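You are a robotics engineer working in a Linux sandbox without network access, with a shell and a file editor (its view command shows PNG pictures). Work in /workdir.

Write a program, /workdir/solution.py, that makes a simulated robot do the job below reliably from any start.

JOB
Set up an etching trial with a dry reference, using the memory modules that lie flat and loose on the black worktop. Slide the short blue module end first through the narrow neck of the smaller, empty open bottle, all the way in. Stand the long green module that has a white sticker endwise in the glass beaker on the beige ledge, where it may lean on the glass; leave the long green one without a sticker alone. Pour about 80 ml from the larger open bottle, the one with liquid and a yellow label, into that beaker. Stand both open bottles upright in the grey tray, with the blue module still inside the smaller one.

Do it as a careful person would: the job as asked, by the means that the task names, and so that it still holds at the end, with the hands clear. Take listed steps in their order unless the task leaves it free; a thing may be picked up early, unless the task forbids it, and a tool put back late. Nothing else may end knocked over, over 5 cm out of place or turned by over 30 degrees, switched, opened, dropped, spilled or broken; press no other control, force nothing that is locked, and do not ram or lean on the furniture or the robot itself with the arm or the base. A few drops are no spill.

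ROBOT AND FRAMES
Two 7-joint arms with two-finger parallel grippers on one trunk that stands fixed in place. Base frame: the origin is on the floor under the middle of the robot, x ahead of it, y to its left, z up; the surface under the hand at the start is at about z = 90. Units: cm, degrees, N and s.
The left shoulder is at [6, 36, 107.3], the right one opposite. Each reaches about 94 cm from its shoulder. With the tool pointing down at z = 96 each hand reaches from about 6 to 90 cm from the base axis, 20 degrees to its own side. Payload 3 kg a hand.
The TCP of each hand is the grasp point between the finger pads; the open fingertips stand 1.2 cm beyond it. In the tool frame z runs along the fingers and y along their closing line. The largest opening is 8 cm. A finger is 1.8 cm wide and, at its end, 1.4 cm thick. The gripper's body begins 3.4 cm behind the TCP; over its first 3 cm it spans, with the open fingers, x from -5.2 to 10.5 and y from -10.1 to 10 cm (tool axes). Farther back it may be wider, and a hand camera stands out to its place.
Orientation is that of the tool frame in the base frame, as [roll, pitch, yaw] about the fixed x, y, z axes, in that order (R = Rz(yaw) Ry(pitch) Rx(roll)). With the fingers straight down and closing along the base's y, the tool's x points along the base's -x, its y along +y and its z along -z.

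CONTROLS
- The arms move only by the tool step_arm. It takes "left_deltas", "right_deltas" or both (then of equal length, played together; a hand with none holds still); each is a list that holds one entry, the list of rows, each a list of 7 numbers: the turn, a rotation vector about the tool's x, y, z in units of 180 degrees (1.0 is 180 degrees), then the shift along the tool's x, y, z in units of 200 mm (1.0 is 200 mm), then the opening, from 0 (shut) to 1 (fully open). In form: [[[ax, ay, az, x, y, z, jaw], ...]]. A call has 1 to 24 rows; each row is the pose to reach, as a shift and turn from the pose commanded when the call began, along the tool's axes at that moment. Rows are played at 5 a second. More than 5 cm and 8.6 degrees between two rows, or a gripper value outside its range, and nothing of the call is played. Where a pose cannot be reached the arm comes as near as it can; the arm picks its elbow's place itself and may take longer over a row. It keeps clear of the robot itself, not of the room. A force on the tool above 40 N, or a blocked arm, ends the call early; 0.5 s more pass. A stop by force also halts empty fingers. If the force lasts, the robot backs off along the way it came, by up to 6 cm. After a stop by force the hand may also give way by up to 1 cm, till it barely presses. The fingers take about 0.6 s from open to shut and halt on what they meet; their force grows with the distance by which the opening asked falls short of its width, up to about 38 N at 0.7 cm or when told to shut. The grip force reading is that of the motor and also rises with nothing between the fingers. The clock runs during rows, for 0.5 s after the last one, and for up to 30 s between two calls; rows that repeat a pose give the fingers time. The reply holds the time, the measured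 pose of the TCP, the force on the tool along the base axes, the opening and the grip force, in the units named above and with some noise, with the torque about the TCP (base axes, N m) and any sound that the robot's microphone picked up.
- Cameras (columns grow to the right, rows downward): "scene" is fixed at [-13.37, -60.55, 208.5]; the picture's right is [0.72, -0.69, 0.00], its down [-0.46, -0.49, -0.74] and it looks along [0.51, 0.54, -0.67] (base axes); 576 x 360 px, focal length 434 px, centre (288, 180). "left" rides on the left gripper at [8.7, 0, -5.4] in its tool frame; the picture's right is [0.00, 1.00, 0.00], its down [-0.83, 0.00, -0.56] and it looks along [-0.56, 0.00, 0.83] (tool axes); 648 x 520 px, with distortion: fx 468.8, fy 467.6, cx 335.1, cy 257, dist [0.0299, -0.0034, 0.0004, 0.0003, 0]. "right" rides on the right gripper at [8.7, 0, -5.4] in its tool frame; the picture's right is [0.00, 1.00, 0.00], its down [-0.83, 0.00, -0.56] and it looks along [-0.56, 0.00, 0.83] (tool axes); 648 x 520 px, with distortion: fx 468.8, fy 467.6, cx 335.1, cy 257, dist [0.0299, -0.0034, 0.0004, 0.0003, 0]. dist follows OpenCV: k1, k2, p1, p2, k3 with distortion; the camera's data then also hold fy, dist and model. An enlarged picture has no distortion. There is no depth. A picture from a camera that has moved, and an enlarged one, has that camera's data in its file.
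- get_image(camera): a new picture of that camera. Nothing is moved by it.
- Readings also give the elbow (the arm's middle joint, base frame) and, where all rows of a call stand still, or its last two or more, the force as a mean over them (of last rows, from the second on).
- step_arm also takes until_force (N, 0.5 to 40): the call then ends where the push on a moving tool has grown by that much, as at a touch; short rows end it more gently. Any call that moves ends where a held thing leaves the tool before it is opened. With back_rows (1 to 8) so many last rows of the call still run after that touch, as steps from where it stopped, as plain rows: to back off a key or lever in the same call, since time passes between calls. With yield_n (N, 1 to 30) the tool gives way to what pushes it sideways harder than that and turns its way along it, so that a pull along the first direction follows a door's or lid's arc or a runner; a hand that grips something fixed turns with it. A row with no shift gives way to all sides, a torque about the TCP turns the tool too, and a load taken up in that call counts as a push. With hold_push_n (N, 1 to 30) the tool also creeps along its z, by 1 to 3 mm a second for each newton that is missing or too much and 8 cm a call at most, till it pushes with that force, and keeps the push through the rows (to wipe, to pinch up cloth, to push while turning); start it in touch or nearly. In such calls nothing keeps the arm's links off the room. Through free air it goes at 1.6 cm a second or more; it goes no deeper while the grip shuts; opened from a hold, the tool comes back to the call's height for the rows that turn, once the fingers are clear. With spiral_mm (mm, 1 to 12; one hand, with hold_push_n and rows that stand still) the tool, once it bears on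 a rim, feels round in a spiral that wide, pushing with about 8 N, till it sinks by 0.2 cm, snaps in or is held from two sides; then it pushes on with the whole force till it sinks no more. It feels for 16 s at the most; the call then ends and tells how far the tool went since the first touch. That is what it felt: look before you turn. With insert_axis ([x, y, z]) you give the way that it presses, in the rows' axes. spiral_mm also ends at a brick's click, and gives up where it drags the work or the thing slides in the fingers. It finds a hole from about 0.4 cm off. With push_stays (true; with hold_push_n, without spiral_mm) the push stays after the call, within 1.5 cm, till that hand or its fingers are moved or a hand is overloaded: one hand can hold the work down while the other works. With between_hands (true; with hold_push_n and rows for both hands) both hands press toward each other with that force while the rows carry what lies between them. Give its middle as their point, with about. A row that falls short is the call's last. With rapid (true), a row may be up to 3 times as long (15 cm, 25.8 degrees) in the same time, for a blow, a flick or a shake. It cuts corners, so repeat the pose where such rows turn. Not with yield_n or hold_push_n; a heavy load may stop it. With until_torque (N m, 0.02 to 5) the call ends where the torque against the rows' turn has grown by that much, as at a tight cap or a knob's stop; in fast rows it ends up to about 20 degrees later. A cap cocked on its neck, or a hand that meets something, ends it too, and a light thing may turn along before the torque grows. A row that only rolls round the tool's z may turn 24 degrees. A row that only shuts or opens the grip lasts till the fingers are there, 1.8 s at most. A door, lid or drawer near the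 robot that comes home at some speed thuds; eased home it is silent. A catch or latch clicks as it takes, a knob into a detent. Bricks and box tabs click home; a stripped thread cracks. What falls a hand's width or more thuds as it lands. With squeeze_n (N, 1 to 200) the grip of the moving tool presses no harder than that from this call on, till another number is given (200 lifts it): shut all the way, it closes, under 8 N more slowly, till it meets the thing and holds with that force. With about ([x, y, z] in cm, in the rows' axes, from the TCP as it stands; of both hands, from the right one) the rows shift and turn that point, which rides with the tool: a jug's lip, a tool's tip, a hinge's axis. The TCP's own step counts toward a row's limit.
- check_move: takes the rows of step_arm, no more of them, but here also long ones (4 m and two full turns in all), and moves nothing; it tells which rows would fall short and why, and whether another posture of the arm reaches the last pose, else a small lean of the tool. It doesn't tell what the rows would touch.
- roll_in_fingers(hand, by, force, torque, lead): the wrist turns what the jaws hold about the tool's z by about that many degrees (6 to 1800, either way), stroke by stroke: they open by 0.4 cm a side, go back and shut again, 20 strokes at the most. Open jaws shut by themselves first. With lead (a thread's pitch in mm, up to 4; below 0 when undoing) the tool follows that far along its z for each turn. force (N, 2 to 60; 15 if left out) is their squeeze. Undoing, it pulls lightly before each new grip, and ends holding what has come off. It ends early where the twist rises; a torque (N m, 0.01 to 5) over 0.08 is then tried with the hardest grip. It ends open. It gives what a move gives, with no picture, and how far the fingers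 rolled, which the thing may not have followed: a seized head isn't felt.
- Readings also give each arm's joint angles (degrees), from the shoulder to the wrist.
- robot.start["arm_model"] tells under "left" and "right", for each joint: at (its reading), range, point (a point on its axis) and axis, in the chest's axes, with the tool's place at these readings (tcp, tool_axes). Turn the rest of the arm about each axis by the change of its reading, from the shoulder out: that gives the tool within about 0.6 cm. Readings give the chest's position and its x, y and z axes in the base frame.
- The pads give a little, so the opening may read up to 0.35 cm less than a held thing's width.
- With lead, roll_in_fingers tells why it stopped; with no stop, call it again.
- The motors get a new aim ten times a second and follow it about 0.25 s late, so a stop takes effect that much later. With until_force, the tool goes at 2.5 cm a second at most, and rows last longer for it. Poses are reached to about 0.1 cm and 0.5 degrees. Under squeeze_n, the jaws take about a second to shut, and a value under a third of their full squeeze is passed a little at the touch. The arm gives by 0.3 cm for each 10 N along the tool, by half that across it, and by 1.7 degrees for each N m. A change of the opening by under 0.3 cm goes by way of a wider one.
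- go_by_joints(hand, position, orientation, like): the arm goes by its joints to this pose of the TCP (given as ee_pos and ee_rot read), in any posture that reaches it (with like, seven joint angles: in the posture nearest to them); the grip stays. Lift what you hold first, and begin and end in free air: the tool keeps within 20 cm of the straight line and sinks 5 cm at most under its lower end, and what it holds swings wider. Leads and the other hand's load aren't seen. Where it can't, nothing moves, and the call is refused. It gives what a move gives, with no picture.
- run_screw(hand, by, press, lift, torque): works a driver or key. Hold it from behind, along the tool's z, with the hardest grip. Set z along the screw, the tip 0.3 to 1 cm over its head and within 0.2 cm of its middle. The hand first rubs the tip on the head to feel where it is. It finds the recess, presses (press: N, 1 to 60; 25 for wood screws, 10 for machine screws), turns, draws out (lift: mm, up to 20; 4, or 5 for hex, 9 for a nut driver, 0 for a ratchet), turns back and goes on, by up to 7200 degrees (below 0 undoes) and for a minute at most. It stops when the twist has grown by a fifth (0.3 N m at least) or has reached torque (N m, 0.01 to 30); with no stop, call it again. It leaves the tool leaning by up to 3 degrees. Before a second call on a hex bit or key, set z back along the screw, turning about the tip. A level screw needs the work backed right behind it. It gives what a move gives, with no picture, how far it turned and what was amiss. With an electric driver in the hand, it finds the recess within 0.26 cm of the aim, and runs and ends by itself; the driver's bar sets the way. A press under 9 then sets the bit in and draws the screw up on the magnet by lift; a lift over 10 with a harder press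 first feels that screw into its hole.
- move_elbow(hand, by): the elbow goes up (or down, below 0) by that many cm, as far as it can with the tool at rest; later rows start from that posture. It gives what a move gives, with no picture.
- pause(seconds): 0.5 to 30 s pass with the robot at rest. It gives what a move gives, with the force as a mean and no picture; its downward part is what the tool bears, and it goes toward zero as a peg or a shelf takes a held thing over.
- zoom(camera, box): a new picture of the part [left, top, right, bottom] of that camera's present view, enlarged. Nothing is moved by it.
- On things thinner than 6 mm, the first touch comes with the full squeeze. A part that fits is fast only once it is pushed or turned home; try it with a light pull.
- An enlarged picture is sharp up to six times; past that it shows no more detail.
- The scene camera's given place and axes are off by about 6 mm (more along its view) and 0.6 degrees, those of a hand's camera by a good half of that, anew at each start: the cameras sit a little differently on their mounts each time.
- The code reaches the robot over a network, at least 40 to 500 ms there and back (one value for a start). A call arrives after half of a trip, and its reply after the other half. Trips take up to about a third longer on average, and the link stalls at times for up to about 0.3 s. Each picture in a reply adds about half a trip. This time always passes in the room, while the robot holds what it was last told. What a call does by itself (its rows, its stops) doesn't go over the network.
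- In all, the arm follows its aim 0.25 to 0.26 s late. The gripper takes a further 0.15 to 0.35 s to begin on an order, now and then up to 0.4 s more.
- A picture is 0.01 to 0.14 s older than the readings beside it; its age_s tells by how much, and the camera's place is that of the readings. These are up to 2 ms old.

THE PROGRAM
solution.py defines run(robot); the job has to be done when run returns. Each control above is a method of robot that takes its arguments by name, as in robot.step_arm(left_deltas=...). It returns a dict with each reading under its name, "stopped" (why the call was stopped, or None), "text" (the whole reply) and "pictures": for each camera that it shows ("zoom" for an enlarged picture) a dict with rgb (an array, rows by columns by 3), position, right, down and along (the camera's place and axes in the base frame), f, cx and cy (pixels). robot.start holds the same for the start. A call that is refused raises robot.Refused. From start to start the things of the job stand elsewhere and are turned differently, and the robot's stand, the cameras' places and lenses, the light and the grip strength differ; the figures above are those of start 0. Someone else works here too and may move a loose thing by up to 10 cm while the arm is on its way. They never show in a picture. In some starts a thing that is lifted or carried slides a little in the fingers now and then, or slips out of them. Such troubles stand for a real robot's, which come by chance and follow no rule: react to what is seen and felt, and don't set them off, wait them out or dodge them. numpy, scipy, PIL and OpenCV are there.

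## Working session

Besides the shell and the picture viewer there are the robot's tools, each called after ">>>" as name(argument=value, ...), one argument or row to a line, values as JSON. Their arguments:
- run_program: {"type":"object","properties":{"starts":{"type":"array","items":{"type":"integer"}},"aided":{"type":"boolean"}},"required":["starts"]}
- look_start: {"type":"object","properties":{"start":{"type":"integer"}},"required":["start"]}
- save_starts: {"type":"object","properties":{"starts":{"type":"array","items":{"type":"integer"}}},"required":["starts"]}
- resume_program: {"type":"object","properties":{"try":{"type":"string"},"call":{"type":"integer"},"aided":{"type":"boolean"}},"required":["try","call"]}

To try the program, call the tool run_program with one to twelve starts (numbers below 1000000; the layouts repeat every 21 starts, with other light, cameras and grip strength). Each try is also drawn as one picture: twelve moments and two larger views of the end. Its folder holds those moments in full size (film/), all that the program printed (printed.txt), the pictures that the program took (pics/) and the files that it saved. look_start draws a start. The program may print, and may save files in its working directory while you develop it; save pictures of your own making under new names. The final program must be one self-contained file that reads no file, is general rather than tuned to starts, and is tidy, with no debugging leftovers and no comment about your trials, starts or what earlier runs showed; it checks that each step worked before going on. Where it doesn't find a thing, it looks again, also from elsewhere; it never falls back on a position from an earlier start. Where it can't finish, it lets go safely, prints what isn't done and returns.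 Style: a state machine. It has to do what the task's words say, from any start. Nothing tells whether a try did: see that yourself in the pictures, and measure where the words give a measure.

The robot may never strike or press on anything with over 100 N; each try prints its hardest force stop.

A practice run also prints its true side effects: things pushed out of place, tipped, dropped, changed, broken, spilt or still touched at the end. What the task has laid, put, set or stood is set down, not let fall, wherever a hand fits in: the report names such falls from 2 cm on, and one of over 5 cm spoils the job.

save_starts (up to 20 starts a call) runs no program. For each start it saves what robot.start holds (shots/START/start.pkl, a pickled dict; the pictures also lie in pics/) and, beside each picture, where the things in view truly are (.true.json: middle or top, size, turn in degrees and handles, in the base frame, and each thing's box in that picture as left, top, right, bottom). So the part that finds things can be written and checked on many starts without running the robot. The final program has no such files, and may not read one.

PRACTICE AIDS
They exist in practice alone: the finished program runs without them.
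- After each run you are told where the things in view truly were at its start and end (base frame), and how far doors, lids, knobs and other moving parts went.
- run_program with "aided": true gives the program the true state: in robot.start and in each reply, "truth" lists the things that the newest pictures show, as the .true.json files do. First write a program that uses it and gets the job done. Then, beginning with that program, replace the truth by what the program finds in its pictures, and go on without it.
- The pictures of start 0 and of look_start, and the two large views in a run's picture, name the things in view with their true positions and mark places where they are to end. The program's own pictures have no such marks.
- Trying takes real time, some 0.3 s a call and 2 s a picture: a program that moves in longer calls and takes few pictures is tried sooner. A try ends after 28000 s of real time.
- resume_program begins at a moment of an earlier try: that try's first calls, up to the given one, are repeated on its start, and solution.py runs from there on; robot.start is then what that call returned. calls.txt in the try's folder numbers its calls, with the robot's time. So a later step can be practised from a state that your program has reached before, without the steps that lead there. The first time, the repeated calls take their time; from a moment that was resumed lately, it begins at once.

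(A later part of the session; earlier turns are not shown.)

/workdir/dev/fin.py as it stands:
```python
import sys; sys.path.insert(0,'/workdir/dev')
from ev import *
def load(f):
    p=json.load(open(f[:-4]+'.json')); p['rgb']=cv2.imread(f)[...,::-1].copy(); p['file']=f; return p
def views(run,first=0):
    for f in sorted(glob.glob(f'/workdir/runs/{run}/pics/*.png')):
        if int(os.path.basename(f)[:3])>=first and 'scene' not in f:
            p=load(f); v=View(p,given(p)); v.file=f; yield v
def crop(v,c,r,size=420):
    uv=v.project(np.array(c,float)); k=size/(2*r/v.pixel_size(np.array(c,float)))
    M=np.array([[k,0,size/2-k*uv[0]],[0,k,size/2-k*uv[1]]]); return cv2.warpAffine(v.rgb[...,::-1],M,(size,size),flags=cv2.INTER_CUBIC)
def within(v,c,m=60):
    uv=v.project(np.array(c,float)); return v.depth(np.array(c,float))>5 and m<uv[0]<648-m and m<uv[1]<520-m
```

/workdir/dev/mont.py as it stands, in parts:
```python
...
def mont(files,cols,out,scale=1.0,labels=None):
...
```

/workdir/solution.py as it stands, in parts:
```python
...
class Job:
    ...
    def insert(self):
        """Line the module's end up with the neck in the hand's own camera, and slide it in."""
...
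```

View /workdir/viz/ev034.png

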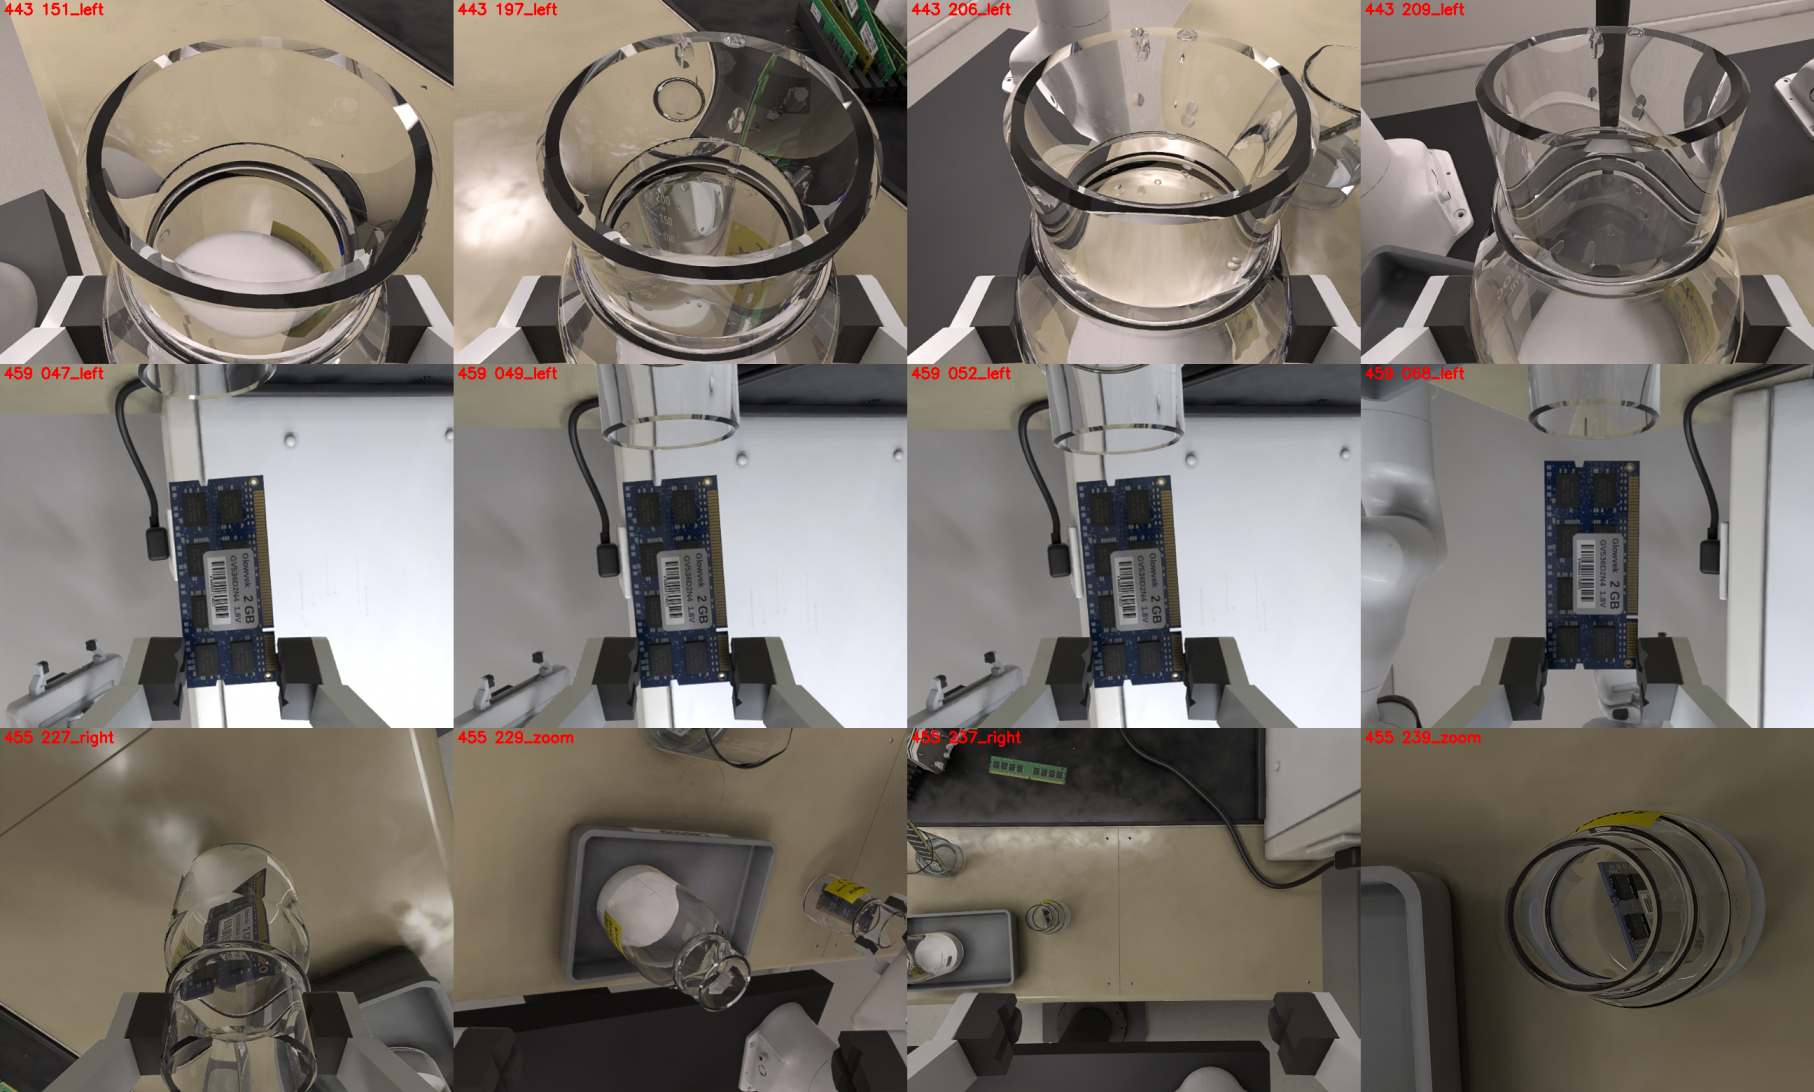

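>>> run_program(
  starts=[1008,2101,3153,4205,5259,6310,7361,8412,9467,500003,777790,912345],
)

```text
start 1008: the program ran to its end; ended at 485 s after 195 calls; force stops 0; side effects: none; picture: runs/035_start1008/film.png
truly, at the start (base frame, cm): laptop memory module middle [68.6, -5.7, 90.5], turned 72.0 degrees; sample bottle top [60.2, -25.4, 90.4], turned -2.0 degrees; column stand middle [98.9, 21.9, 118.0], turned -90.0 degrees; memory module middle [70.1, -4.0, 90.2], turned -99.0 degrees; beaker top [58.4, 2.9, 90.4], turned -142.0 degrees; etchant bottle middle [48.7, 22.3, 96.8], turned 178.0 degrees; lab beaker middle [58.5, 3.0, 94.7], turned -142.0 degrees; laptop tray middle [39.4, -18.2, 91.6], turned 82.0 degrees; sample bottle middle [60.2, -25.4, 94.7], turned -2.0 degrees; pump plug middle [55.7, -47.7, 107.0], turned -90.0 degrees; luer socket middle [82.1, 5.3, 114.5], turned -91.0 degrees; luer collar middle [82.1, 5.5, 113.6], turned -91.0 degrees; bluish PTFE tubing middle [81.9, 26.5, 105.7]; white vent plug middle [80.8, 19.8, 103.4], turned -90.0 degrees; thick silicone tubing middle [82.7, 7.4, 108.7]; bluish PTFE tubing middle [82.9, 16.7, 105.7]
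truly, at the end (base frame, cm): laptop memory module middle [39.2, -22.6, 94.2], turned -89.0 degrees; sample bottle top [39.2, -22.9, 90.8], turned -2.0 degrees; column stand middle [98.9, 21.9, 118.0], turned -90.0 degrees; memory module middle [59.3, 3.0, 96.3], turned -3.0 degrees; beaker top [58.4, 2.9, 90.4], turned -142.0 degrees; etchant bottle middle [39.8, -14.6, 97.2], turned 103.0 degrees; lab beaker middle [58.5, 3.0, 94.7], turned -142.0 degrees; laptop tray middle [39.4, -18.2, 91.6], turned 82.0 degrees; sample bottle middle [39.2, -22.9, 95.1], turned -2.0 degrees; pump plug middle [55.7, -47.7, 107.0], turned -90.0 degrees
truly, parts that move: pump speed dial turns from 0 (shut) to 270 (open) degrees: 129.6 at the start, 129.6 to 129.6 on the way, 129.6 at the end; white tube clamp turns from 0 (shut) to 60 (open) degrees: -0 at the start, -0 to -0 on the way, -0 at the end; pump rotor turns from 0 (shut) to 360 (open) degrees: -0 at the start, -0 to -0 on the way, -0 at the end; tube clamp catch slides from 0 (shut) to 5 (open) mm: -0 at the start, -0 to -0 on the way, -0 at the end; pump power switch turns from -14 (shut) to 14 (open) degrees: 14 at the start, 14 to 14 on the way, 14 at the end
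Done: the blue module into the small bottle.
Done: the green module into the beaker.
At 86.5 degrees 36 ml have been poured.
At 91.5 degrees 86 ml have been poured.
Done: 80 ml into the beaker.
Done: the large bottle into the tray.
Done: the small bottle into the tray.
The job is done.

start 2101: the program ran to its end; ended at 556 s after 211 calls; force stops 0; side effects: none; picture: runs/035_start2101/film.png
truly, at the start (base frame, cm): laptop memory module middle [58.6, -10.7, 90.5], turned 72.0 degrees; sample bottle top [35.1, -22.0, 90.4], turned 43.0 degrees; column stand middle [88.9, 16.9, 118.0], turned -90.0 degrees; memory module middle [60.1, -9.0, 90.2], turned -99.0 degrees; etchant bottle middle [31.7, 20.1, 96.8], turned -165.0 degrees; lab beaker middle [44.8, 19.0, 94.7], turned -91.0 degrees; laptop tray middle [27.8, 0.8, 91.6], turned 89.0 degrees; sample bottle middle [35.1, -22.0, 94.7], turned 43.0 degrees; bluish PTFE tubing middle [71.9, 21.5, 105.7]; luer collar middle [74.6, 19.6, 108.0], turned -150.0 degrees; luer socket middle [75.1, 18.7, 108.1], turned -150.0 degrees; luer socket middle [72.1, 0.2, 114.5], turned -91.0 degrees; thin PTFE tubing middle [79.6, 11.3, 116.0]; luer collar middle [72.1, 0.5, 113.6], turned -91.0 degrees; white vent plug middle [70.8, 14.8, 103.4], turned -90.0 degrees; bluish PTFE tubing middle [72.9, 11.7, 105.7]
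truly, at the end (base frame, cm): laptop memory module middle [28.1, -3.8, 94.2], turned 109.0 degrees; sample bottle top [28.0, -3.8, 90.8], turned 43.0 degrees; column stand middle [88.9, 16.9, 118.0], turned -90.0 degrees; memory module middle [45.5, 17.6, 96.6], turned -61.0 degrees; beaker top [44.8, 18.8, 90.4], turned -91.0 degrees; etchant bottle middle [27.9, 4.5, 97.2], turned 136.0 degrees; lab beaker middle [44.8, 19.0, 94.7], turned -91.0 degrees; laptop tray middle [27.8, 0.8, 91.6], turned 89.0 degrees; sample bottle middle [28.0, -3.8, 95.1], turned 43.0 degrees; pump plug middle [45.7, -52.7, 107.0], turned -90.0 degrees
truly, parts that move: pump speed dial turns from 0 (shut) to 270 (open) degrees: 129.6 at the start, 129.6 to 129.6 on the way, 129.6 at the end; pump power switch turns from -14 (shut) to 14 (open) degrees: 14 at the start, 14 to 14 on the way, 14 at the end; white tube clamp turns from 0 (shut) to 60 (open) degrees: -0 at the start, -0 to -0 on the way, -0 at the end; pump rotor turns from 0 (shut) to 360 (open) degrees: -0 at the start, -0 to -0 on the way, -0 at the end; tube clamp catch slides from 0 (shut) to 5 (open) mm: -0 at the start, -0 to -0 on the way, -0 at the end; hood light switch turns from -14 (shut) to 14 (open) degrees: 14 at the start, 14 to 14 on the way, 14 at the end; fan switch turns from -14 (shut) to 14 (open) degrees: 14 at the start, 14 to 14 on the way, 14 at the end
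Done: the blue module into the small bottle.
Done: the green module into the beaker.
At 86.5 degrees 39 ml have been poured.
At 91.2 degrees 79 ml have been poured.
Done: 80 ml into the beaker.
Done: the large bottle into the tray.
Done: the small bottle into the tray.
The job is done.

start 3153: the program ran to its end; ended at 702 s after 284 calls; force stops 0; side effects: none; picture: runs/035_start3153/film.png
truly, at the start (base frame, cm): laptop memory module middle [58.6, -5.7, 90.5], turned 72.0 degrees; sample bottle top [42.4, -27.1, 90.4], turned 135.0 degrees; column stand middle [88.9, 21.9, 118.0], turned -90.0 degrees; memory module middle [60.1, -4.0, 90.2], turned -99.0 degrees; etchant bottle middle [40.7, 20.9, 96.8], turned -13.0 degrees; lab beaker middle [42.1, -2.9, 94.7], turned 177.0 degrees; laptop tray middle [27.4, -6.9, 91.6], turned 87.0 degrees; sample bottle middle [42.4, -27.1, 94.7], turned 135.0 degrees; luer socket middle [72.1, 5.2, 114.5], turned -91.0 degrees; luer collar middle [72.1, 5.5, 113.6], turned -91.0 degrees; thick silicone tubing middle [72.7, 7.4, 108.7]; luer collar middle [71.8, 5.9, 105.6], turned -84.0 degrees; bluish PTFE tubing middle [72.9, 16.7, 105.7]; luer socket middle [71.3, 5.7, 104.8], turned -84.0 degrees; luer socket middle [74.5, 14.4, 107.0], turned -145.0 degrees; luer collar middle [75.4, 11.1, 107.8], turned -145.0 degrees
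truly, at the end (base frame, cm): laptop memory module middle [27.3, -11.5, 94.2], turned 118.0 degrees; sample bottle top [27.4, -11.7, 90.8], turned 107.0 degrees; column stand middle [88.9, 21.9, 118.0], turned -90.0 degrees; memory module middle [42.8, -3.3, 96.3], turned -38.0 degrees; etchant bottle middle [27.6, -3.3, 97.2], turned -32.0 degrees; lab beaker middle [42.1, -2.9, 94.7], turned 177.0 degrees; laptop tray middle [27.4, -6.9, 91.6], turned 87.0 degrees; sample bottle middle [27.4, -11.7, 95.1], turned 107.0 degrees; pump plug middle [45.7, -47.7, 107.0], turned -90.0 degrees
truly, parts that move: white tube clamp turns from 0 (shut) to 60 (open) degrees: -0 at the start, -0 to -0 on the way, -0 at the end; pump rotor turns from 0 (shut) to 360 (open) degrees: -0 at the start, -0 to -0 on the way, -0 at the end; tube clamp catch slides from 0 (shut) to 5 (open) mm: -0 at the start, -0 to -0 on the way, -0 at the end; pump speed dial turns from 0 (shut) to 270 (open) degrees: 129.6 at the start, 129.6 to 129.6 on the way, 129.6 at the end
Done: the blue module into the small bottle.
Done: the green module into the beaker.
At 86.5 degrees 52 ml have been poured.
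At 89.7 degrees 68 ml have been poured.
At 91.1 degrees 89 ml have been poured.
Done: 80 ml into the beaker.
STOW: the large bottle is better carried to the tray by its neck
Done: the large bottle into the tray.
STOW: the left arm stopped: stopped in row 15 (left hand): the held thing left the tool; the commanded pose is now the measured one
Done: the small bottle into the tray.
The job is done.

start 4205: the program ran to its end; ended at 589 s after 208 calls; force stops 0; side effects: none; picture: runs/035_start4205/film.png
truly, at the start (base frame, cm): laptop memory module middle [63.6, -0.7, 90.5], turned 72.0 degrees; column stand middle [93.9, 26.9, 118.0], turned -90.0 degrees; memory module middle [65.1, 1.0, 90.2], turned -99.0 degrees; etchant bottle middle [39.5, 36.6, 96.8], turned -114.0 degrees; lab beaker middle [50.0, 7.7, 94.7], turned -131.0 degrees; laptop tray middle [35.2, 15.9, 91.6], turned -86.0 degrees; sample bottle middle [37.8, -15.8, 94.7], turned -35.0 degrees; luer socket middle [77.1, 10.2, 114.5], turned -91.0 degrees; luer collar middle [77.1, 10.5, 113.6], turned -91.0 degrees; bluish PTFE tubing middle [76.9, 31.5, 105.7]; white vent plug middle [75.8, 24.8, 103.4], turned -90.0 degrees; bluish PTFE tubing middle [77.9, 21.7, 105.7]; thin PTFE tubing middle [79.5, 3.1, 115.4]; luer collar middle [79.6, 29.6, 108.0], turned -150.0 degrees; white vent plug middle [75.0, 30.0, 101.4], turned -90.0 degrees; luer socket middle [80.1, 28.7, 108.1], turned -150.0 degrees
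truly, at the end (base frame, cm): laptop memory module middle [35.6, 10.8, 94.2], turned 90.0 degrees; sample bottle top [35.6, 11.1, 90.8], turned -35.0 degrees; column stand middle [93.9, 26.9, 118.0], turned -90.0 degrees; memory module middle [50.7, 7.9, 96.3], turned 16.0 degrees; etchant bottle middle [35.1, 19.7, 97.2], turned -69.0 degrees; lab beaker middle [50.0, 7.7, 94.7], turned -131.0 degrees; laptop tray middle [35.2, 15.9, 91.6], turned -86.0 degrees; sample bottle middle [35.6, 11.1, 95.1], turned -35.0 degrees; blue ported cap middle [76.7, 24.1, 97.6], turned -90.0 degrees; pump plug middle [50.7, -42.7, 107.0], turned -90.0 degrees; blue ported cap middle [76.4, 30.0, 96.6], turned -90.0 degrees; memory module middle [68.8, 29.0, 93.3], turned -116.0 degrees
truly, parts that move: white tube clamp turns from 0 (shut) to 60 (open) degrees: -0 at the start, -0 to -0 on the way, -0 at the end; pump rotor turns from 0 (shut) to 360 (open) degrees: -0 at the start, -0 to -0 on the way, -0 at the end; tube clamp catch slides from 0 (shut) to 5 (open) mm: -0 at the start, -0 to -0 on the way, -0 at the end
Done: the blue module into the small bottle.
Done: the green module into the beaker.
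At 86.5 degrees 39 ml have been poured.
At 91.2 degrees 66 ml have been poured.
At 92.8 degrees 81 ml have been poured.
Done: 80 ml into the beaker.
Done: the large bottle into the tray.
Done: the small bottle into the tray.
The job is done.

start 5259: the program ran to its end; ended at 626 s after 257 calls; force stops 0; side effects: none; picture: runs/035_start5259/film.png
truly, at the start (base frame, cm): laptop memory module middle [58.6, -10.7, 90.5], turned 72.0 degrees; column stand middle [88.9, 16.9, 118.0], turned -90.0 degrees; memory module middle [60.1, -9.0, 90.2], turned -99.0 degrees; etchant bottle middle [40.6, 17.3, 96.8], turned 145.0 degrees; lab beaker middle [44.4, -8.9, 94.7], turned -44.0 degrees; laptop tray middle [30.0, -6.0, 91.6], turned -90.0 degrees; sample bottle middle [39.5, -22.4, 94.7], turned -151.0 degrees; luer collar middle [72.1, 0.5, 113.6], turned -91.0 degrees; thick silicone tubing middle [72.7, 2.4, 108.7]; bluish PTFE tubing middle [72.9, 11.7, 105.7]; white vent plug middle [70.8, 14.8, 103.4], turned -90.0 degrees; luer socket middle [74.5, 9.4, 107.0], turned -145.0 degrees; luer collar middle [71.8, 1.0, 105.6], turned -84.0 degrees; luer socket middle [71.3, 0.8, 104.8], turned -84.0 degrees; luer collar middle [75.4, 6.2, 107.8], turned -145.0 degrees; bluish PTFE tubing middle [71.9, 21.5, 105.7]
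truly, at the end (base frame, cm): laptop memory module middle [29.8, -11.0, 94.2], turned -52.0 degrees; sample bottle top [29.9, -10.8, 90.8], turned -151.0 degrees; column stand middle [88.9, 16.9, 118.0], turned -90.0 degrees; memory module middle [45.2, -9.4, 96.3], turned -32.0 degrees; beaker top [44.5, -9.0, 90.4], turned -44.0 degrees; etchant bottle middle [30.0, -2.2, 97.2], turned 54.0 degrees; lab beaker middle [44.4, -8.9, 94.7], turned -44.0 degrees; laptop tray middle [30.0, -6.0, 91.6], turned -90.0 degrees; sample bottle middle [29.9, -10.8, 95.1], turned -151.0 degrees; pump plug middle [45.7, -52.7, 107.0], turned -90.0 degrees
truly, parts that move: pump speed dial turns from 0 (shut) to 270 (open) degrees: 129.6 at the start, 129.6 to 129.6 on the way, 129.6 at the end; pump power switch turns from -14 (shut) to 14 (open) degrees: 14 at the start, 14 to 14 on the way, 14 at the end; max key slides from 0 (shut) to 2 (open) mm: -0 at the start, -0 to -0 on the way, -0 at the end; zero key slides from 0 (shut) to 2 (open) mm: -0 at the start, -0 to -0 on the way, -0 at the end; white tube clamp turns from 0 (shut) to 60 (open) degrees: -0 at the start, -0 to -0 on the way, -0 at the end; tube clamp catch slides from 0 (shut) to 5 (open) mm: -0 at the start, -0 to -0 on the way, -0 at the end; hood light switch turns from -14 (shut) to 14 (open) degrees: 14 at the start, 14 to 14 on the way, 14 at the end; fan switch turns from -14 (shut) to 14 (open) degrees: 14 at the start, 14 to 14 on the way, 14 at the end
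Done: the blue module into the small bottle.
Done: the green module into the beaker.
At 86.5 degrees 48 ml have been poured.
At 90.1 degrees 69 ml have been poured.
At 91.4 degrees 89 ml have been poured.
Done: 80 ml into the beaker.
STOW: the large bottle is better carried to the tray by its neck
Done: the large bottle into the tray.
Done: the small bottle into the tray.
The job is done.

start 6310: the program ran to its end; ended at 649 s after 283 calls; force stops 0; side effects: none; picture: runs/035_start6310/film.png
truly, at the start (base frame, cm): laptop memory module middle [63.6, -0.7, 90.5], turned 72.0 degrees; sample bottle top [44.4, -27.0, 90.4], turned 55.0 degrees; column stand middle [93.9, 26.9, 118.0], turned -90.0 degrees; memory module middle [65.1, 1.0, 90.2], turned -99.0 degrees; beaker top [36.0, 21.3, 90.4], turned 122.0 degrees; etchant bottle middle [44.7, 35.2, 96.8], turned 97.0 degrees; lab beaker middle [36.1, 21.1, 94.7], turned 122.0 degrees; laptop tray middle [34.9, 0.3, 91.6], turned 79.0 degrees; sample bottle middle [44.4, -27.0, 94.7], turned 55.0 degrees; luer collar middle [77.1, 10.5, 113.6], turned -91.0 degrees; thin PTFE tubing middle [84.6, 21.3, 116.0]; luer collar middle [79.6, 29.6, 108.0], turned -150.0 degrees; luer socket middle [80.1, 28.7, 108.1], turned -150.0 degrees; bluish PTFE tubing middle [76.9, 31.5, 105.7]; bluish PTFE tubing middle [77.9, 21.7, 105.7]; luer socket middle [79.5, 19.4, 107.0], turned -145.0 degrees
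truly, at the end (base frame, cm): laptop memory module middle [34.2, -3.8, 94.2], turned -87.0 degrees; sample bottle top [34.2, -4.2, 90.8], turned 56.0 degrees; column stand middle [93.9, 26.9, 118.0], turned -90.0 degrees; memory module middle [36.8, 21.0, 96.3], turned -16.0 degrees; beaker top [36.0, 21.3, 90.4], turned 122.0 degrees; etchant bottle middle [35.3, 4.2, 97.2], turned 37.0 degrees; lab beaker middle [36.1, 21.1, 94.7], turned 122.0 degrees; laptop tray middle [34.9, 0.3, 91.6], turned 79.0 degrees; sample bottle middle [34.2, -4.2, 95.1], turned 56.0 degrees; white vent plug middle [75.8, 24.8, 103.4], turned -90.0 degrees; thin PTFE tubing middle [84.6, 21.3, 116.0]; luer collar middle [80.4, 16.1, 107.8], turned -145.0 degrees; blue ported cap middle [76.7, 24.1, 97.6], turned -90.0 degrees; bluish PTFE tubing middle [80.6, 26.7, 104.7]; pump plug middle [50.7, -42.7, 107.0], turned -90.0 degrees; thin PTFE tubing middle [88.8, 27.0, 117.0]
truly, parts that move: white tube clamp turns from 0 (shut) to 60 (open) degrees: -0 at the start, -0 to -0 on the way, -0 at the end; pump speed dial turns from 0 (shut) to 270 (open) degrees: 129.6 at the start, 129.6 to 129.6 on the way, 129.6 at the end; tube clamp catch slides from 0 (shut) to 5 (open) mm: -0 at the start, -0 to -0 on the way, -0 at the end; pump rotor turns from 0 (shut) to 360 (open) degrees: -0 at the start, -0 to -0 on the way, -0 at the end
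Done: the blue module into the small bottle.
STAND: the left arm stopped: stopped in row 8 (left hand): the held thing left the tool; the commanded pose is now the measured one
STAND: the right arm stopped: stopped in row 8 (right hand): the held thing left the tool; the commanded pose is now the measured one
PICK_MODULE: the right arm stopped: stopped in row 6 (right hand): the held thing left the tool; the commanded pose is now the measured one
Done: the green module into the beaker.
At 86.5 degrees 28 ml have been poured.
At 91.7 degrees 74 ml have been poured.
Done: 80 ml into the beaker.
Done: the large bottle into the tray.
Done: the small bottle into the tray.
The job is done.

start 7361: the program ran to its end; ended at 562 s after 219 calls; force stops 0; side effects: none; picture: runs/035_start7361/film.png
truly, at the start (base frame, cm): laptop memory module middle [58.6, -0.7, 90.5], turned 72.0 degrees; sample bottle top [44.0, 5.7, 90.4], turned 113.0 degrees; column stand middle [88.9, 26.9, 118.0], turned -90.0 degrees; memory module middle [60.1, 1.0, 90.2], turned -99.0 degrees; beaker top [47.1, 23.7, 90.4], turned 168.0 degrees; etchant bottle middle [37.3, 25.7, 96.8], turned 90.0 degrees; lab beaker middle [47.3, 23.7, 94.7], turned 168.0 degrees; laptop tray middle [27.9, 2.8, 91.6], turned 100.0 degrees; sample bottle middle [44.0, 5.7, 94.7], turned 113.0 degrees; thin PTFE tubing middle [74.5, 3.1, 115.4]; luer socket middle [75.7, -4.1, 110.2], turned -86.0 degrees; luer collar middle [75.6, -4.7, 109.2], turned -86.0 degrees; luer collar middle [72.1, 10.5, 113.6], turned -91.0 degrees; pump speed dial middle [79.1, -5.5, 108.0], turned to 129.6 degrees (shut 0.0, open 270.0); thick silicone tubing middle [74.6, -8.0, 102.3]; pump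 power switch middle [78.5, -5.7, 104.7], turned to 14.0 degrees (shut -14.0, open 14.0)
truly, at the end (base frame, cm): laptop memory module middle [28.6, -1.3, 94.2], turned 70.0 degrees; sample bottle top [28.8, -1.3, 90.8], turned 113.0 degrees; column stand middle [88.9, 26.9, 118.0], turned -90.0 degrees; memory module middle [47.8, 24.1, 96.3], turned 35.0 degrees; beaker top [47.1, 23.7, 90.4], turned 167.0 degrees; etchant bottle middle [27.7, 6.6, 97.2], turned 66.0 degrees; lab beaker middle [47.3, 23.7, 94.7], turned 167.0 degrees; laptop tray middle [27.9, 2.8, 91.6], turned 100.0 degrees; sample bottle middle [28.8, -1.3, 95.1], turned 113.0 degrees; pump plug middle [45.7, -42.7, 107.0], turned -90.0 degrees; white vent plug middle [70.8, 24.8, 103.4], turned -90.0 degrees; thin PTFE tubing middle [79.6, 21.3, 116.0]; luer collar middle [75.4, 16.1, 107.8], turned -145.0 degrees; blue ported cap middle [71.7, 24.1, 97.6], turned -90.0 degrees; blue ported cap middle [71.4, 30.0, 96.6], turned -90.0 degrees; thin PTFE tubing middle [83.8, 27.0, 117.0]
truly, parts that move: pump speed dial turns from 0 (shut) to 270 (open) degrees: 129.6 at the start, 129.6 to 129.6 on the way, 129.6 at the end; pump power switch turns from -14 (shut) to 14 (open) degrees: 14 at the start, 14 to 14 on the way, 14 at the end; white tube clamp turns from 0 (shut) to 60 (open) degrees: -0 at the start, -0 to -0 on the way, -0 at the end; tube clamp catch slides from 0 (shut) to 5 (open) mm: -0 at the start, -0 to -0 on the way, -0 at the end; max key slides from 0 (shut) to 2 (open) mm: -0 at the start, -0 to -0 on the way, -0 at the end; pump rotor turns from 0 (shut) to 360 (open) degrees: -0 at the start, -0 to -0 on the way, -0 at the end
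Done: the blue module into the small bottle.
Done: the green module into the beaker.
At 86.5 degrees 28 ml have been poured.
At 91.7 degrees 73 ml have been poured.
At 92.5 degrees 80 ml have been poured.
Done: 80 ml into the beaker.
Done: the large bottle into the tray.
Done: the small bottle into the tray.
The job is done.

start 8412: the program ran to its end; ended at 697 s after 272 calls; force stops 0; side effects: none; picture: runs/035_start8412/film.png
truly, at the start (base frame, cm): laptop memory module middle [58.6, -5.7, 90.5], turned 72.0 degrees; sample bottle top [38.7, -33.6, 90.4], turned -20.0 degrees; column stand middle [88.9, 21.9, 118.0], turned -90.0 degrees; memory module middle [60.1, -4.0, 90.2], turned -99.0 degrees; etchant bottle middle [35.8, 27.8, 96.8], turned -157.0 degrees; lab beaker middle [32.1, 16.7, 94.7], turned -114.0 degrees; laptop tray middle [30.2, -3.5, 91.6], turned -107.0 degrees; sample bottle middle [38.7, -33.6, 94.7], turned -20.0 degrees; thin PTFE tubing middle [79.6, 16.3, 116.0]; luer socket middle [72.1, 5.3, 114.5], turned -91.0 degrees; luer collar middle [72.1, 5.5, 113.6], turned -91.0 degrees; luer collar middle [74.6, 24.6, 108.0], turned -150.0 degrees; luer socket middle [75.1, 23.7, 108.1], turned -150.0 degrees; bluish PTFE tubing middle [72.9, 16.7, 105.7]; bluish PTFE tubing middle [71.9, 26.5, 105.7]; luer socket middle [74.5, 14.4, 107.0], turned -145.0 degrees
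truly, at the end (base frame, cm): laptop memory module middle [28.4, -7.8, 94.2], turned -80.0 degrees; sample bottle top [28.7, -7.8, 90.8], turned 39.0 degrees; memory module middle [32.7, 16.2, 96.2], turned -23.0 degrees; beaker top [32.0, 16.5, 90.4], turned -114.0 degrees; etchant bottle middle [31.7, 0.4, 97.2], turned -157.0 degrees; lab beaker middle [32.1, 16.7, 94.7], turned -114.0 degrees; laptop tray middle [30.2, -3.5, 91.6], turned -108.0 degrees; sample bottle middle [28.7, -7.8, 95.1], turned 39.0 degrees; pump plug middle [45.7, -47.7, 107.0], turned -90.0 degrees
truly, parts that move: pump speed dial turns from 0 (shut) to 270 (open) degrees: 129.6 at the start, 129.6 to 129.6 on the way, 129.6 at the end; pump power switch turns from -14 (shut) to 14 (open) degrees: 14 at the start, 14 to 14 on the way, 14 at the end; max key slides from 0 (shut) to 2 (open) mm: -0 at the start, -0 to -0 on the way, -0 at the end; white tube clamp turns from 0 (shut) to 60 (open) degrees: -0 at the start, -0 to -0 on the way, -0 at the end; pump rotor turns from 0 (shut) to 360 (open) degrees: -0 at the start, -0 to -0 on the way, -0 at the end; tube clamp catch slides from 0 (shut) to 5 (open) mm: -0 at the start, -0 to -0 on the way, -0 at the end
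Done: the blue module into the small bottle.
Done: the green module into the beaker.
At 86.5 degrees 44 ml have been poured.
At 90.7 degrees 70 ml have been poured.
At 91.8 degrees 88 ml have been poured.
Done: 80 ml into the beaker.
STOW: the large bottle is better carried to the tray by its neck
Done: the large bottle into the tray.
Done: the small bottle into the tray.
The job is done.

start 9467: the program ran to its end; ended at 597 s after 207 calls; force stops 0; side effects: none; picture: runs/035_start9467/film.png
truly, at the start (base frame, cm): laptop memory module middle [63.6, -0.7, 90.5], turned 72.0 degrees; sample bottle top [54.0, -26.2, 90.4], turned -106.0 degrees; column stand middle [93.9, 26.9, 118.0], turned -90.0 degrees; memory module middle [65.1, 1.0, 90.2], turned -99.0 degrees; beaker top [54.5, 35.4, 90.4], turned -134.0 degrees; etchant bottle middle [43.7, 28.7, 96.8], turned 170.0 degrees; lab beaker middle [54.6, 35.5, 94.7], turned -134.0 degrees; laptop tray middle [35.2, 6.9, 91.6], turned 17.0 degrees; sample bottle middle [54.0, -26.2, 94.7], turned -106.0 degrees; thick silicone tubing middle [79.6, -8.0, 102.3]; pump speed dial middle [84.1, -5.5, 108.0], turned to 129.6 degrees (shut 0.0, open 270.0); pump power switch middle [83.5, -5.7, 104.7], turned to 14.0 degrees (shut -14.0, open 14.0); max key middle [83.2, -2.5, 103.9], slid to -0.0 (shut 0.0, open 0.2); zero key middle [83.1, -0.6, 103.9], slid to -0.0 (shut 0.0, open 0.2); pump cord middle [72.8, -22.2, 91.8]; thick silicone tubing middle [75.4, -1.9, 96.9]
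truly, at the end (base frame, cm): laptop memory module middle [39.8, 8.7, 94.2], turned -89.0 degrees; sample bottle top [39.8, 8.4, 90.8], turned -106.0 degrees; column stand middle [93.9, 26.9, 118.0], turned -90.0 degrees; memory module middle [55.2, 35.0, 96.3], turned -32.0 degrees; beaker top [54.5, 35.4, 90.4], turned -134.0 degrees; etchant bottle middle [31.7, 6.0, 97.2], turned 125.0 degrees; lab beaker middle [54.6, 35.5, 94.7], turned -134.0 degrees; laptop tray middle [35.2, 6.9, 91.6], turned 17.0 degrees; sample bottle middle [39.8, 8.4, 95.1], turned -106.0 degrees; blue ported cap middle [76.7, 24.1, 97.6], turned -90.0 degrees; pump plug middle [50.7, -42.7, 107.0], turned -90.0 degrees; blue ported cap middle [76.4, 30.0, 96.6], turned -90.0 degrees; memory module middle [68.8, 29.0, 93.3], turned -116.0 degrees
truly, parts that move: pump speed dial turns from 0 (shut) to 270 (open) degrees: 129.6 at the start, 129.6 to 129.6 on the way, 129.6 at the end; pump power switch turns from -14 (shut) to 14 (open) degrees: 14 at the start, 14 to 14 on the way, 14 at the end; max key slides from 0 (shut) to 2 (open) mm: -0 at the start, -0 to -0 on the way, -0 at the end; zero key slides from 0 (shut) to 2 (open) mm: -0 at the start, -0 to -0 on the way, -0 at the end; white tube clamp turns from 0 (shut) to 60 (open) degrees: -0 at the start, -0 to -0 on the way, -0 at the end; tube clamp catch slides from 0 (shut) to 5 (open) mm: -0 at the start, -0 to -0 on the way, -0 at the end
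Done: the blue module into the small bottle.
Done: the green module into the beaker.
At 86.5 degrees 36 ml have been poured.
At 91.6 degrees 67 ml have been poured.
At 93.0 degrees 88 ml have been poured.
Done: 80 ml into the beaker.
Done: the large bottle into the tray.
Done: the small bottle into the tray.
The job is done.

start 500003: the program ran to its end; ended at 560 s after 203 calls; force stops 0; side effects: none; picture: runs/035_start500003/film.png
truly, at the start (base frame, cm): laptop memory module middle [68.6, -5.7, 90.5], turned 72.0 degrees; sample bottle top [43.3, -9.1, 90.4], turned 111.0 degrees; column stand middle [98.9, 21.9, 118.0], turned -90.0 degrees; memory module middle [70.1, -4.0, 90.2], turned -99.0 degrees; beaker top [57.7, 13.1, 90.4], turned 65.0 degrees; etchant bottle middle [36.0, 30.1, 96.8], turned 164.0 degrees; lab beaker middle [57.6, 12.9, 94.7], turned 65.0 degrees; laptop tray middle [42.1, 10.3, 91.6], turned 93.0 degrees; sample bottle middle [43.3, -9.1, 94.7], turned 111.0 degrees; thick silicone tubing middle [84.6, -13.0, 102.3]; bluish PTFE tubing middle [81.9, 26.5, 105.7]; pump power switch middle [88.5, -10.7, 104.7], turned to 14.0 degrees (shut -14.0, open 14.0); pump cord middle [77.8, -27.2, 91.8]; luer collar middle [84.6, 24.6, 108.0], turned -150.0 degrees; max key middle [88.2, -7.5, 103.9], slid to -0.0 (shut 0.0, open 0.2); luer socket middle [85.1, 23.7, 108.1], turned -150.0 degrees
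truly, at the end (base frame, cm): laptop memory module middle [42.2, 6.0, 94.2], turned 67.0 degrees; sample bottle top [42.3, 5.8, 90.8], turned 111.0 degrees; column stand middle [98.9, 21.9, 118.0], turned -90.0 degrees; memory module middle [58.5, 12.9, 96.3], turned -12.0 degrees; beaker top [57.7, 13.1, 90.4], turned 65.0 degrees; etchant bottle middle [41.7, 13.9, 97.2], turned -121.0 degrees; lab beaker middle [57.6, 12.9, 94.7], turned 65.0 degrees; laptop tray middle [42.1, 10.3, 91.6], turned 93.0 degrees; sample bottle middle [42.3, 5.8, 95.1], turned 111.0 degrees; pump plug middle [55.7, -47.7, 107.0], turned -90.0 degrees
truly, parts that move: pump power switch turns from -14 (shut) to 14 (open) degrees: 14 at the start, 14 to 14 on the way, 14 at the end; max key slides from 0 (shut) to 2 (open) mm: -0 at the start, -0 to -0 on the way, -0 at the end; white tube clamp turns from 0 (shut) to 60 (open) degrees: -0 at the start, -0 to -0 on the way, -0 at the end; tube clamp catch slides from 0 (shut) to 5 (open) mm: -0 at the start, -0 to -0 on the way, -0 at the end; pump rotor turns from 0 (shut) to 360 (open) degrees: -0 at the start, -0 to -0 on the way, -0 at the end
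Done: the blue module into the small bottle.
Done: the green module into the beaker.
At 86.5 degrees 36 ml have been poured.
At 91.5 degrees 82 ml have been poured.
Done: 80 ml into the beaker.
Done: the large bottle into the tray.
Done: the small bottle into the tray.
The job is done.

start 777790: the program ran to its end; ended at 619 s after 209 calls; force stops 0; side effects: none; picture: runs/035_start777790/film.png
truly, at the start (base frame, cm): laptop memory module middle [63.6, -5.7, 90.5], turned 72.0 degrees; column stand middle [93.9, 21.9, 118.0], turned -90.0 degrees; memory module middle [65.1, -4.0, 90.2], turned -99.0 degrees; etchant bottle middle [48.8, 24.3, 96.8], turned -142.0 degrees; lab beaker middle [51.0, 11.9, 94.7], turned 102.0 degrees; laptop tray middle [34.8, 1.8, 91.6], turned 71.0 degrees; sample bottle middle [43.5, -27.3, 94.7], turned 23.0 degrees; thin PTFE tubing middle [84.6, 16.3, 116.0]; luer collar middle [79.6, 24.6, 108.0], turned -150.0 degrees; luer socket middle [80.1, 23.7, 108.1], turned -150.0 degrees; luer socket middle [77.1, 5.2, 114.5], turned -91.0 degrees; bluish PTFE tubing middle [76.9, 26.5, 105.7]; luer collar middle [77.1, 5.5, 113.6], turned -91.0 degrees; bluish PTFE tubing middle [77.9, 16.7, 105.7]; luer socket middle [80.7, -9.1, 110.2], turned -86.0 degrees; white vent plug middle [75.8, 19.8, 103.4], turned -90.0 degrees
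truly, at the end (base frame, cm): laptop memory module middle [32.8, -2.7, 94.3], turned -157.0 degrees; column stand middle [93.9, 21.9, 118.0], turned -90.0 degrees; memory module middle [51.8, 12.2, 96.3], turned 8.0 degrees; beaker top [51.0, 12.1, 90.4], turned 102.0 degrees; etchant bottle middle [36.1, 5.2, 97.2], turned 99.0 degrees; lab beaker middle [51.0, 11.9, 94.7], turned 102.0 degrees; laptop tray middle [34.8, 1.8, 91.6], turned 71.0 degrees; sample bottle middle [33.1, -2.6, 95.1], turned 24.0 degrees; pump plug middle [50.7, -47.7, 107.0], turned -90.0 degrees
truly, parts that move: white tube clamp turns from 0 (shut) to 60 (open) degrees: -0 at the start, -0 to -0 on the way, -0 at the end; max key slides from 0 (shut) to 2 (open) mm: -0 at the start, -0 to -0 on the way, -0 at the end; pump rotor turns from 0 (shut) to 360 (open) degrees: -0 at the start, -0 to -0 on the way, -0 at the end; tube clamp catch slides from 0 (shut) to 5 (open) mm: -0 at the start, -0 to -0 on the way, -0 at the end; reverse key slides from 0 (shut) to 2 (open) mm: -0 at the start, -0 to -0 on the way, -0 at the end; zero key slides from 0 (shut) to 2 (open) mm: -0 at the start, -0 to -0 on the way, -0 at the end
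Done: the blue module into the small bottle.
Done: the green module into the beaker.
At 86.5 degrees 34 ml have been poured.
At 91.7 degrees 78 ml have been poured.
Done: 80 ml into the beaker.
Done: the large bottle into the tray.
Done: the small bottle into the tray.
The job is done.

start 912345: the program ran to its end; ended at 590 s after 213 calls; force stops 0; side effects: none; picture: runs/035_start912345/film.png
truly, at the start (base frame, cm): laptop memory module middle [68.6, -5.7, 90.5], turned 72.0 degrees; sample bottle top [60.2, -25.4, 90.4], turned -2.0 degrees; column stand middle [98.9, 21.9, 118.0], turned -90.0 degrees; memory module middle [70.1, -4.0, 90.2], turned -99.0 degrees; beaker top [58.4, 2.9, 90.4], turned -142.0 degrees; etchant bottle middle [48.7, 22.3, 96.8], turned 178.0 degrees; lab beaker middle [58.5, 3.0, 94.7], turned -142.0 degrees; laptop tray middle [39.4, -18.2, 91.6], turned 82.0 degrees; sample bottle middle [60.2, -25.4, 94.7], turned -2.0 degrees; pump plug middle [55.7, -47.7, 107.0], turned -90.0 degrees; thick silicone tubing middle [84.6, -13.0, 102.3]; pump cord middle [77.8, -27.2, 91.8]; pump speed dial middle [89.1, -10.5, 108.0], turned to 129.6 degrees (shut 0.0, open 270.0); max key middle [88.2, -7.5, 103.9], slid to -0.0 (shut 0.0, open 0.2); thick silicone tubing middle [80.4, -6.8, 96.9]; zero key middle [88.1, -5.6, 103.9], slid to -0.0 (shut 0.0, open 0.2)
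truly, at the end (base frame, cm): laptop memory module middle [39.0, -22.5, 94.2], turned 28.0 degrees; sample bottle top [39.2, -22.4, 90.8], turned 9.0 degrees; column stand middle [98.9, 21.9, 118.0], turned -90.0 degrees; memory module middle [59.1, 2.7, 96.3], turned -18.0 degrees; beaker top [58.4, 2.9, 90.4], turned -142.0 degrees; etchant bottle middle [39.9, -14.5, 97.2], turned 102.0 degrees; lab beaker middle [58.5, 3.0, 94.7], turned -142.0 degrees; laptop tray middle [39.4, -18.2, 91.6], turned 82.0 degrees; sample bottle middle [39.2, -22.4, 95.1], turned 9.0 degrees; pump plug middle [55.7, -47.7, 107.0], turned -90.0 degrees
truly, parts that move: pump speed dial turns from 0 (shut) to 270 (open) degrees: 129.6 at the start, 129.6 to 129.6 on the way, 129.6 at the end; max key slides from 0 (shut) to 2 (open) mm: -0 at the start, -0 to -0 on the way, -0 at the end; zero key slides from 0 (shut) to 2 (open) mm: -0 at the start, -0 to -0 on the way, -0 at the end; white tube clamp turns from 0 (shut) to 60 (open) degrees: -0 at the start, -0 to -0 on the way, -0 at the end; tube clamp catch slides from 0 (shut) to 5 (open) mm: -0 at the start, -0 to -0 on the way, -0 at the end; pump power switch turns from -14 (shut) to 14 (open) degrees: 14 at the start, 14 to 14 on the way, 14 at the end
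Done: the blue module into the small bottle.
Done: the green module into the beaker.
At 86.5 degrees 36 ml have been poured.
At 91.5 degrees 77 ml have been poured.
Done: 80 ml into the beaker.
Done: the large bottle into the tray.
STOW: the sample bottle has slid to the fingertips
Done: the small bottle into the tray.
The job is done.
```

```bash
cd /workdir; OMP_NUM_THREADS=1 python - <<'E'
import sys; sys.path.insert(0,'/workdir/dev')
from fin import *
S={1008:((39.4,-18.2),(58.4,2.9)),2101:((27.8,.8),(44.8,18.8)),3153:((27.4,-6.9),(42,-2.9)),4205:((35.2,15.9),(50,7.6)),5259:((30,-6),(44.5,-9)),6310:((34.9,.3),(36,21.3)),7361:((27.9,2.8),(47.1,23.7)),8412:((30.2,-3.5),(32,16.5)),9467:((35.2,6.9),(54.5,35.4)),500003:((42.1,10.3),(57.7,13.1)),777790:((34.8,1.8),(51,12.1)),912345:((39.4,-18.2),(58.4,2.9))}
ims=[]
for s,(c,b) in S.items():
    W=list(views(f'035_start{s}',200))[-4:]; row=[]
    for p,r,m in ((c,13,70),(b,8,40)):
        V=[v for v in W if within(v,(*p,95),m)]
        row.append(crop(V[-1],(*p,96),r,310) if V else np.zeros((310,310,3),np.uint8))
    ims.append(np.hstack(row))
mont(ims,3,'viz/end035.png',1,list(S))
E
cmp solution.py runs/035_start1008/solution.py && cmp solution.py runs/034_start445/solution.py && echo same; grep -n -i -E "open\(|pickle|truth|imwrite|import os|import time|start [0-9]|trial|earlier run|TODO|debug" solution.py; python -m pyflakes solution.py 2>&1 | head; awk 'length>120' solution.py | wc -l
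```

```text
same
1:"""Set up an etching trial: two memory modules, a measured pour, two bottles into the tray.
1457:        self.todo = list(STEPS)
1472:                self.troubles[len(self.todo)] += 1
1474:                state = remedy if self.troubles[len(self.todo)] < TRIES else State.GIVE_UP
1478:        return self.todo[0]
1486:        self.todo.pop(0)
1489:        if not self.todo:
1498:        if name == "beaker" and STEPS[1] not in self.todo:
1869:        self.todo = [step for step in STEPS if step.use is State.STOW and not in_tray(self.room, step.thing)]
1870:        if self.todo:
1883:        if not self.todo:
1894:        print("Not done:", "; ".join(step.words for step in self.todo) or "the last check")
python3.13: No module named pyflakes
0
```

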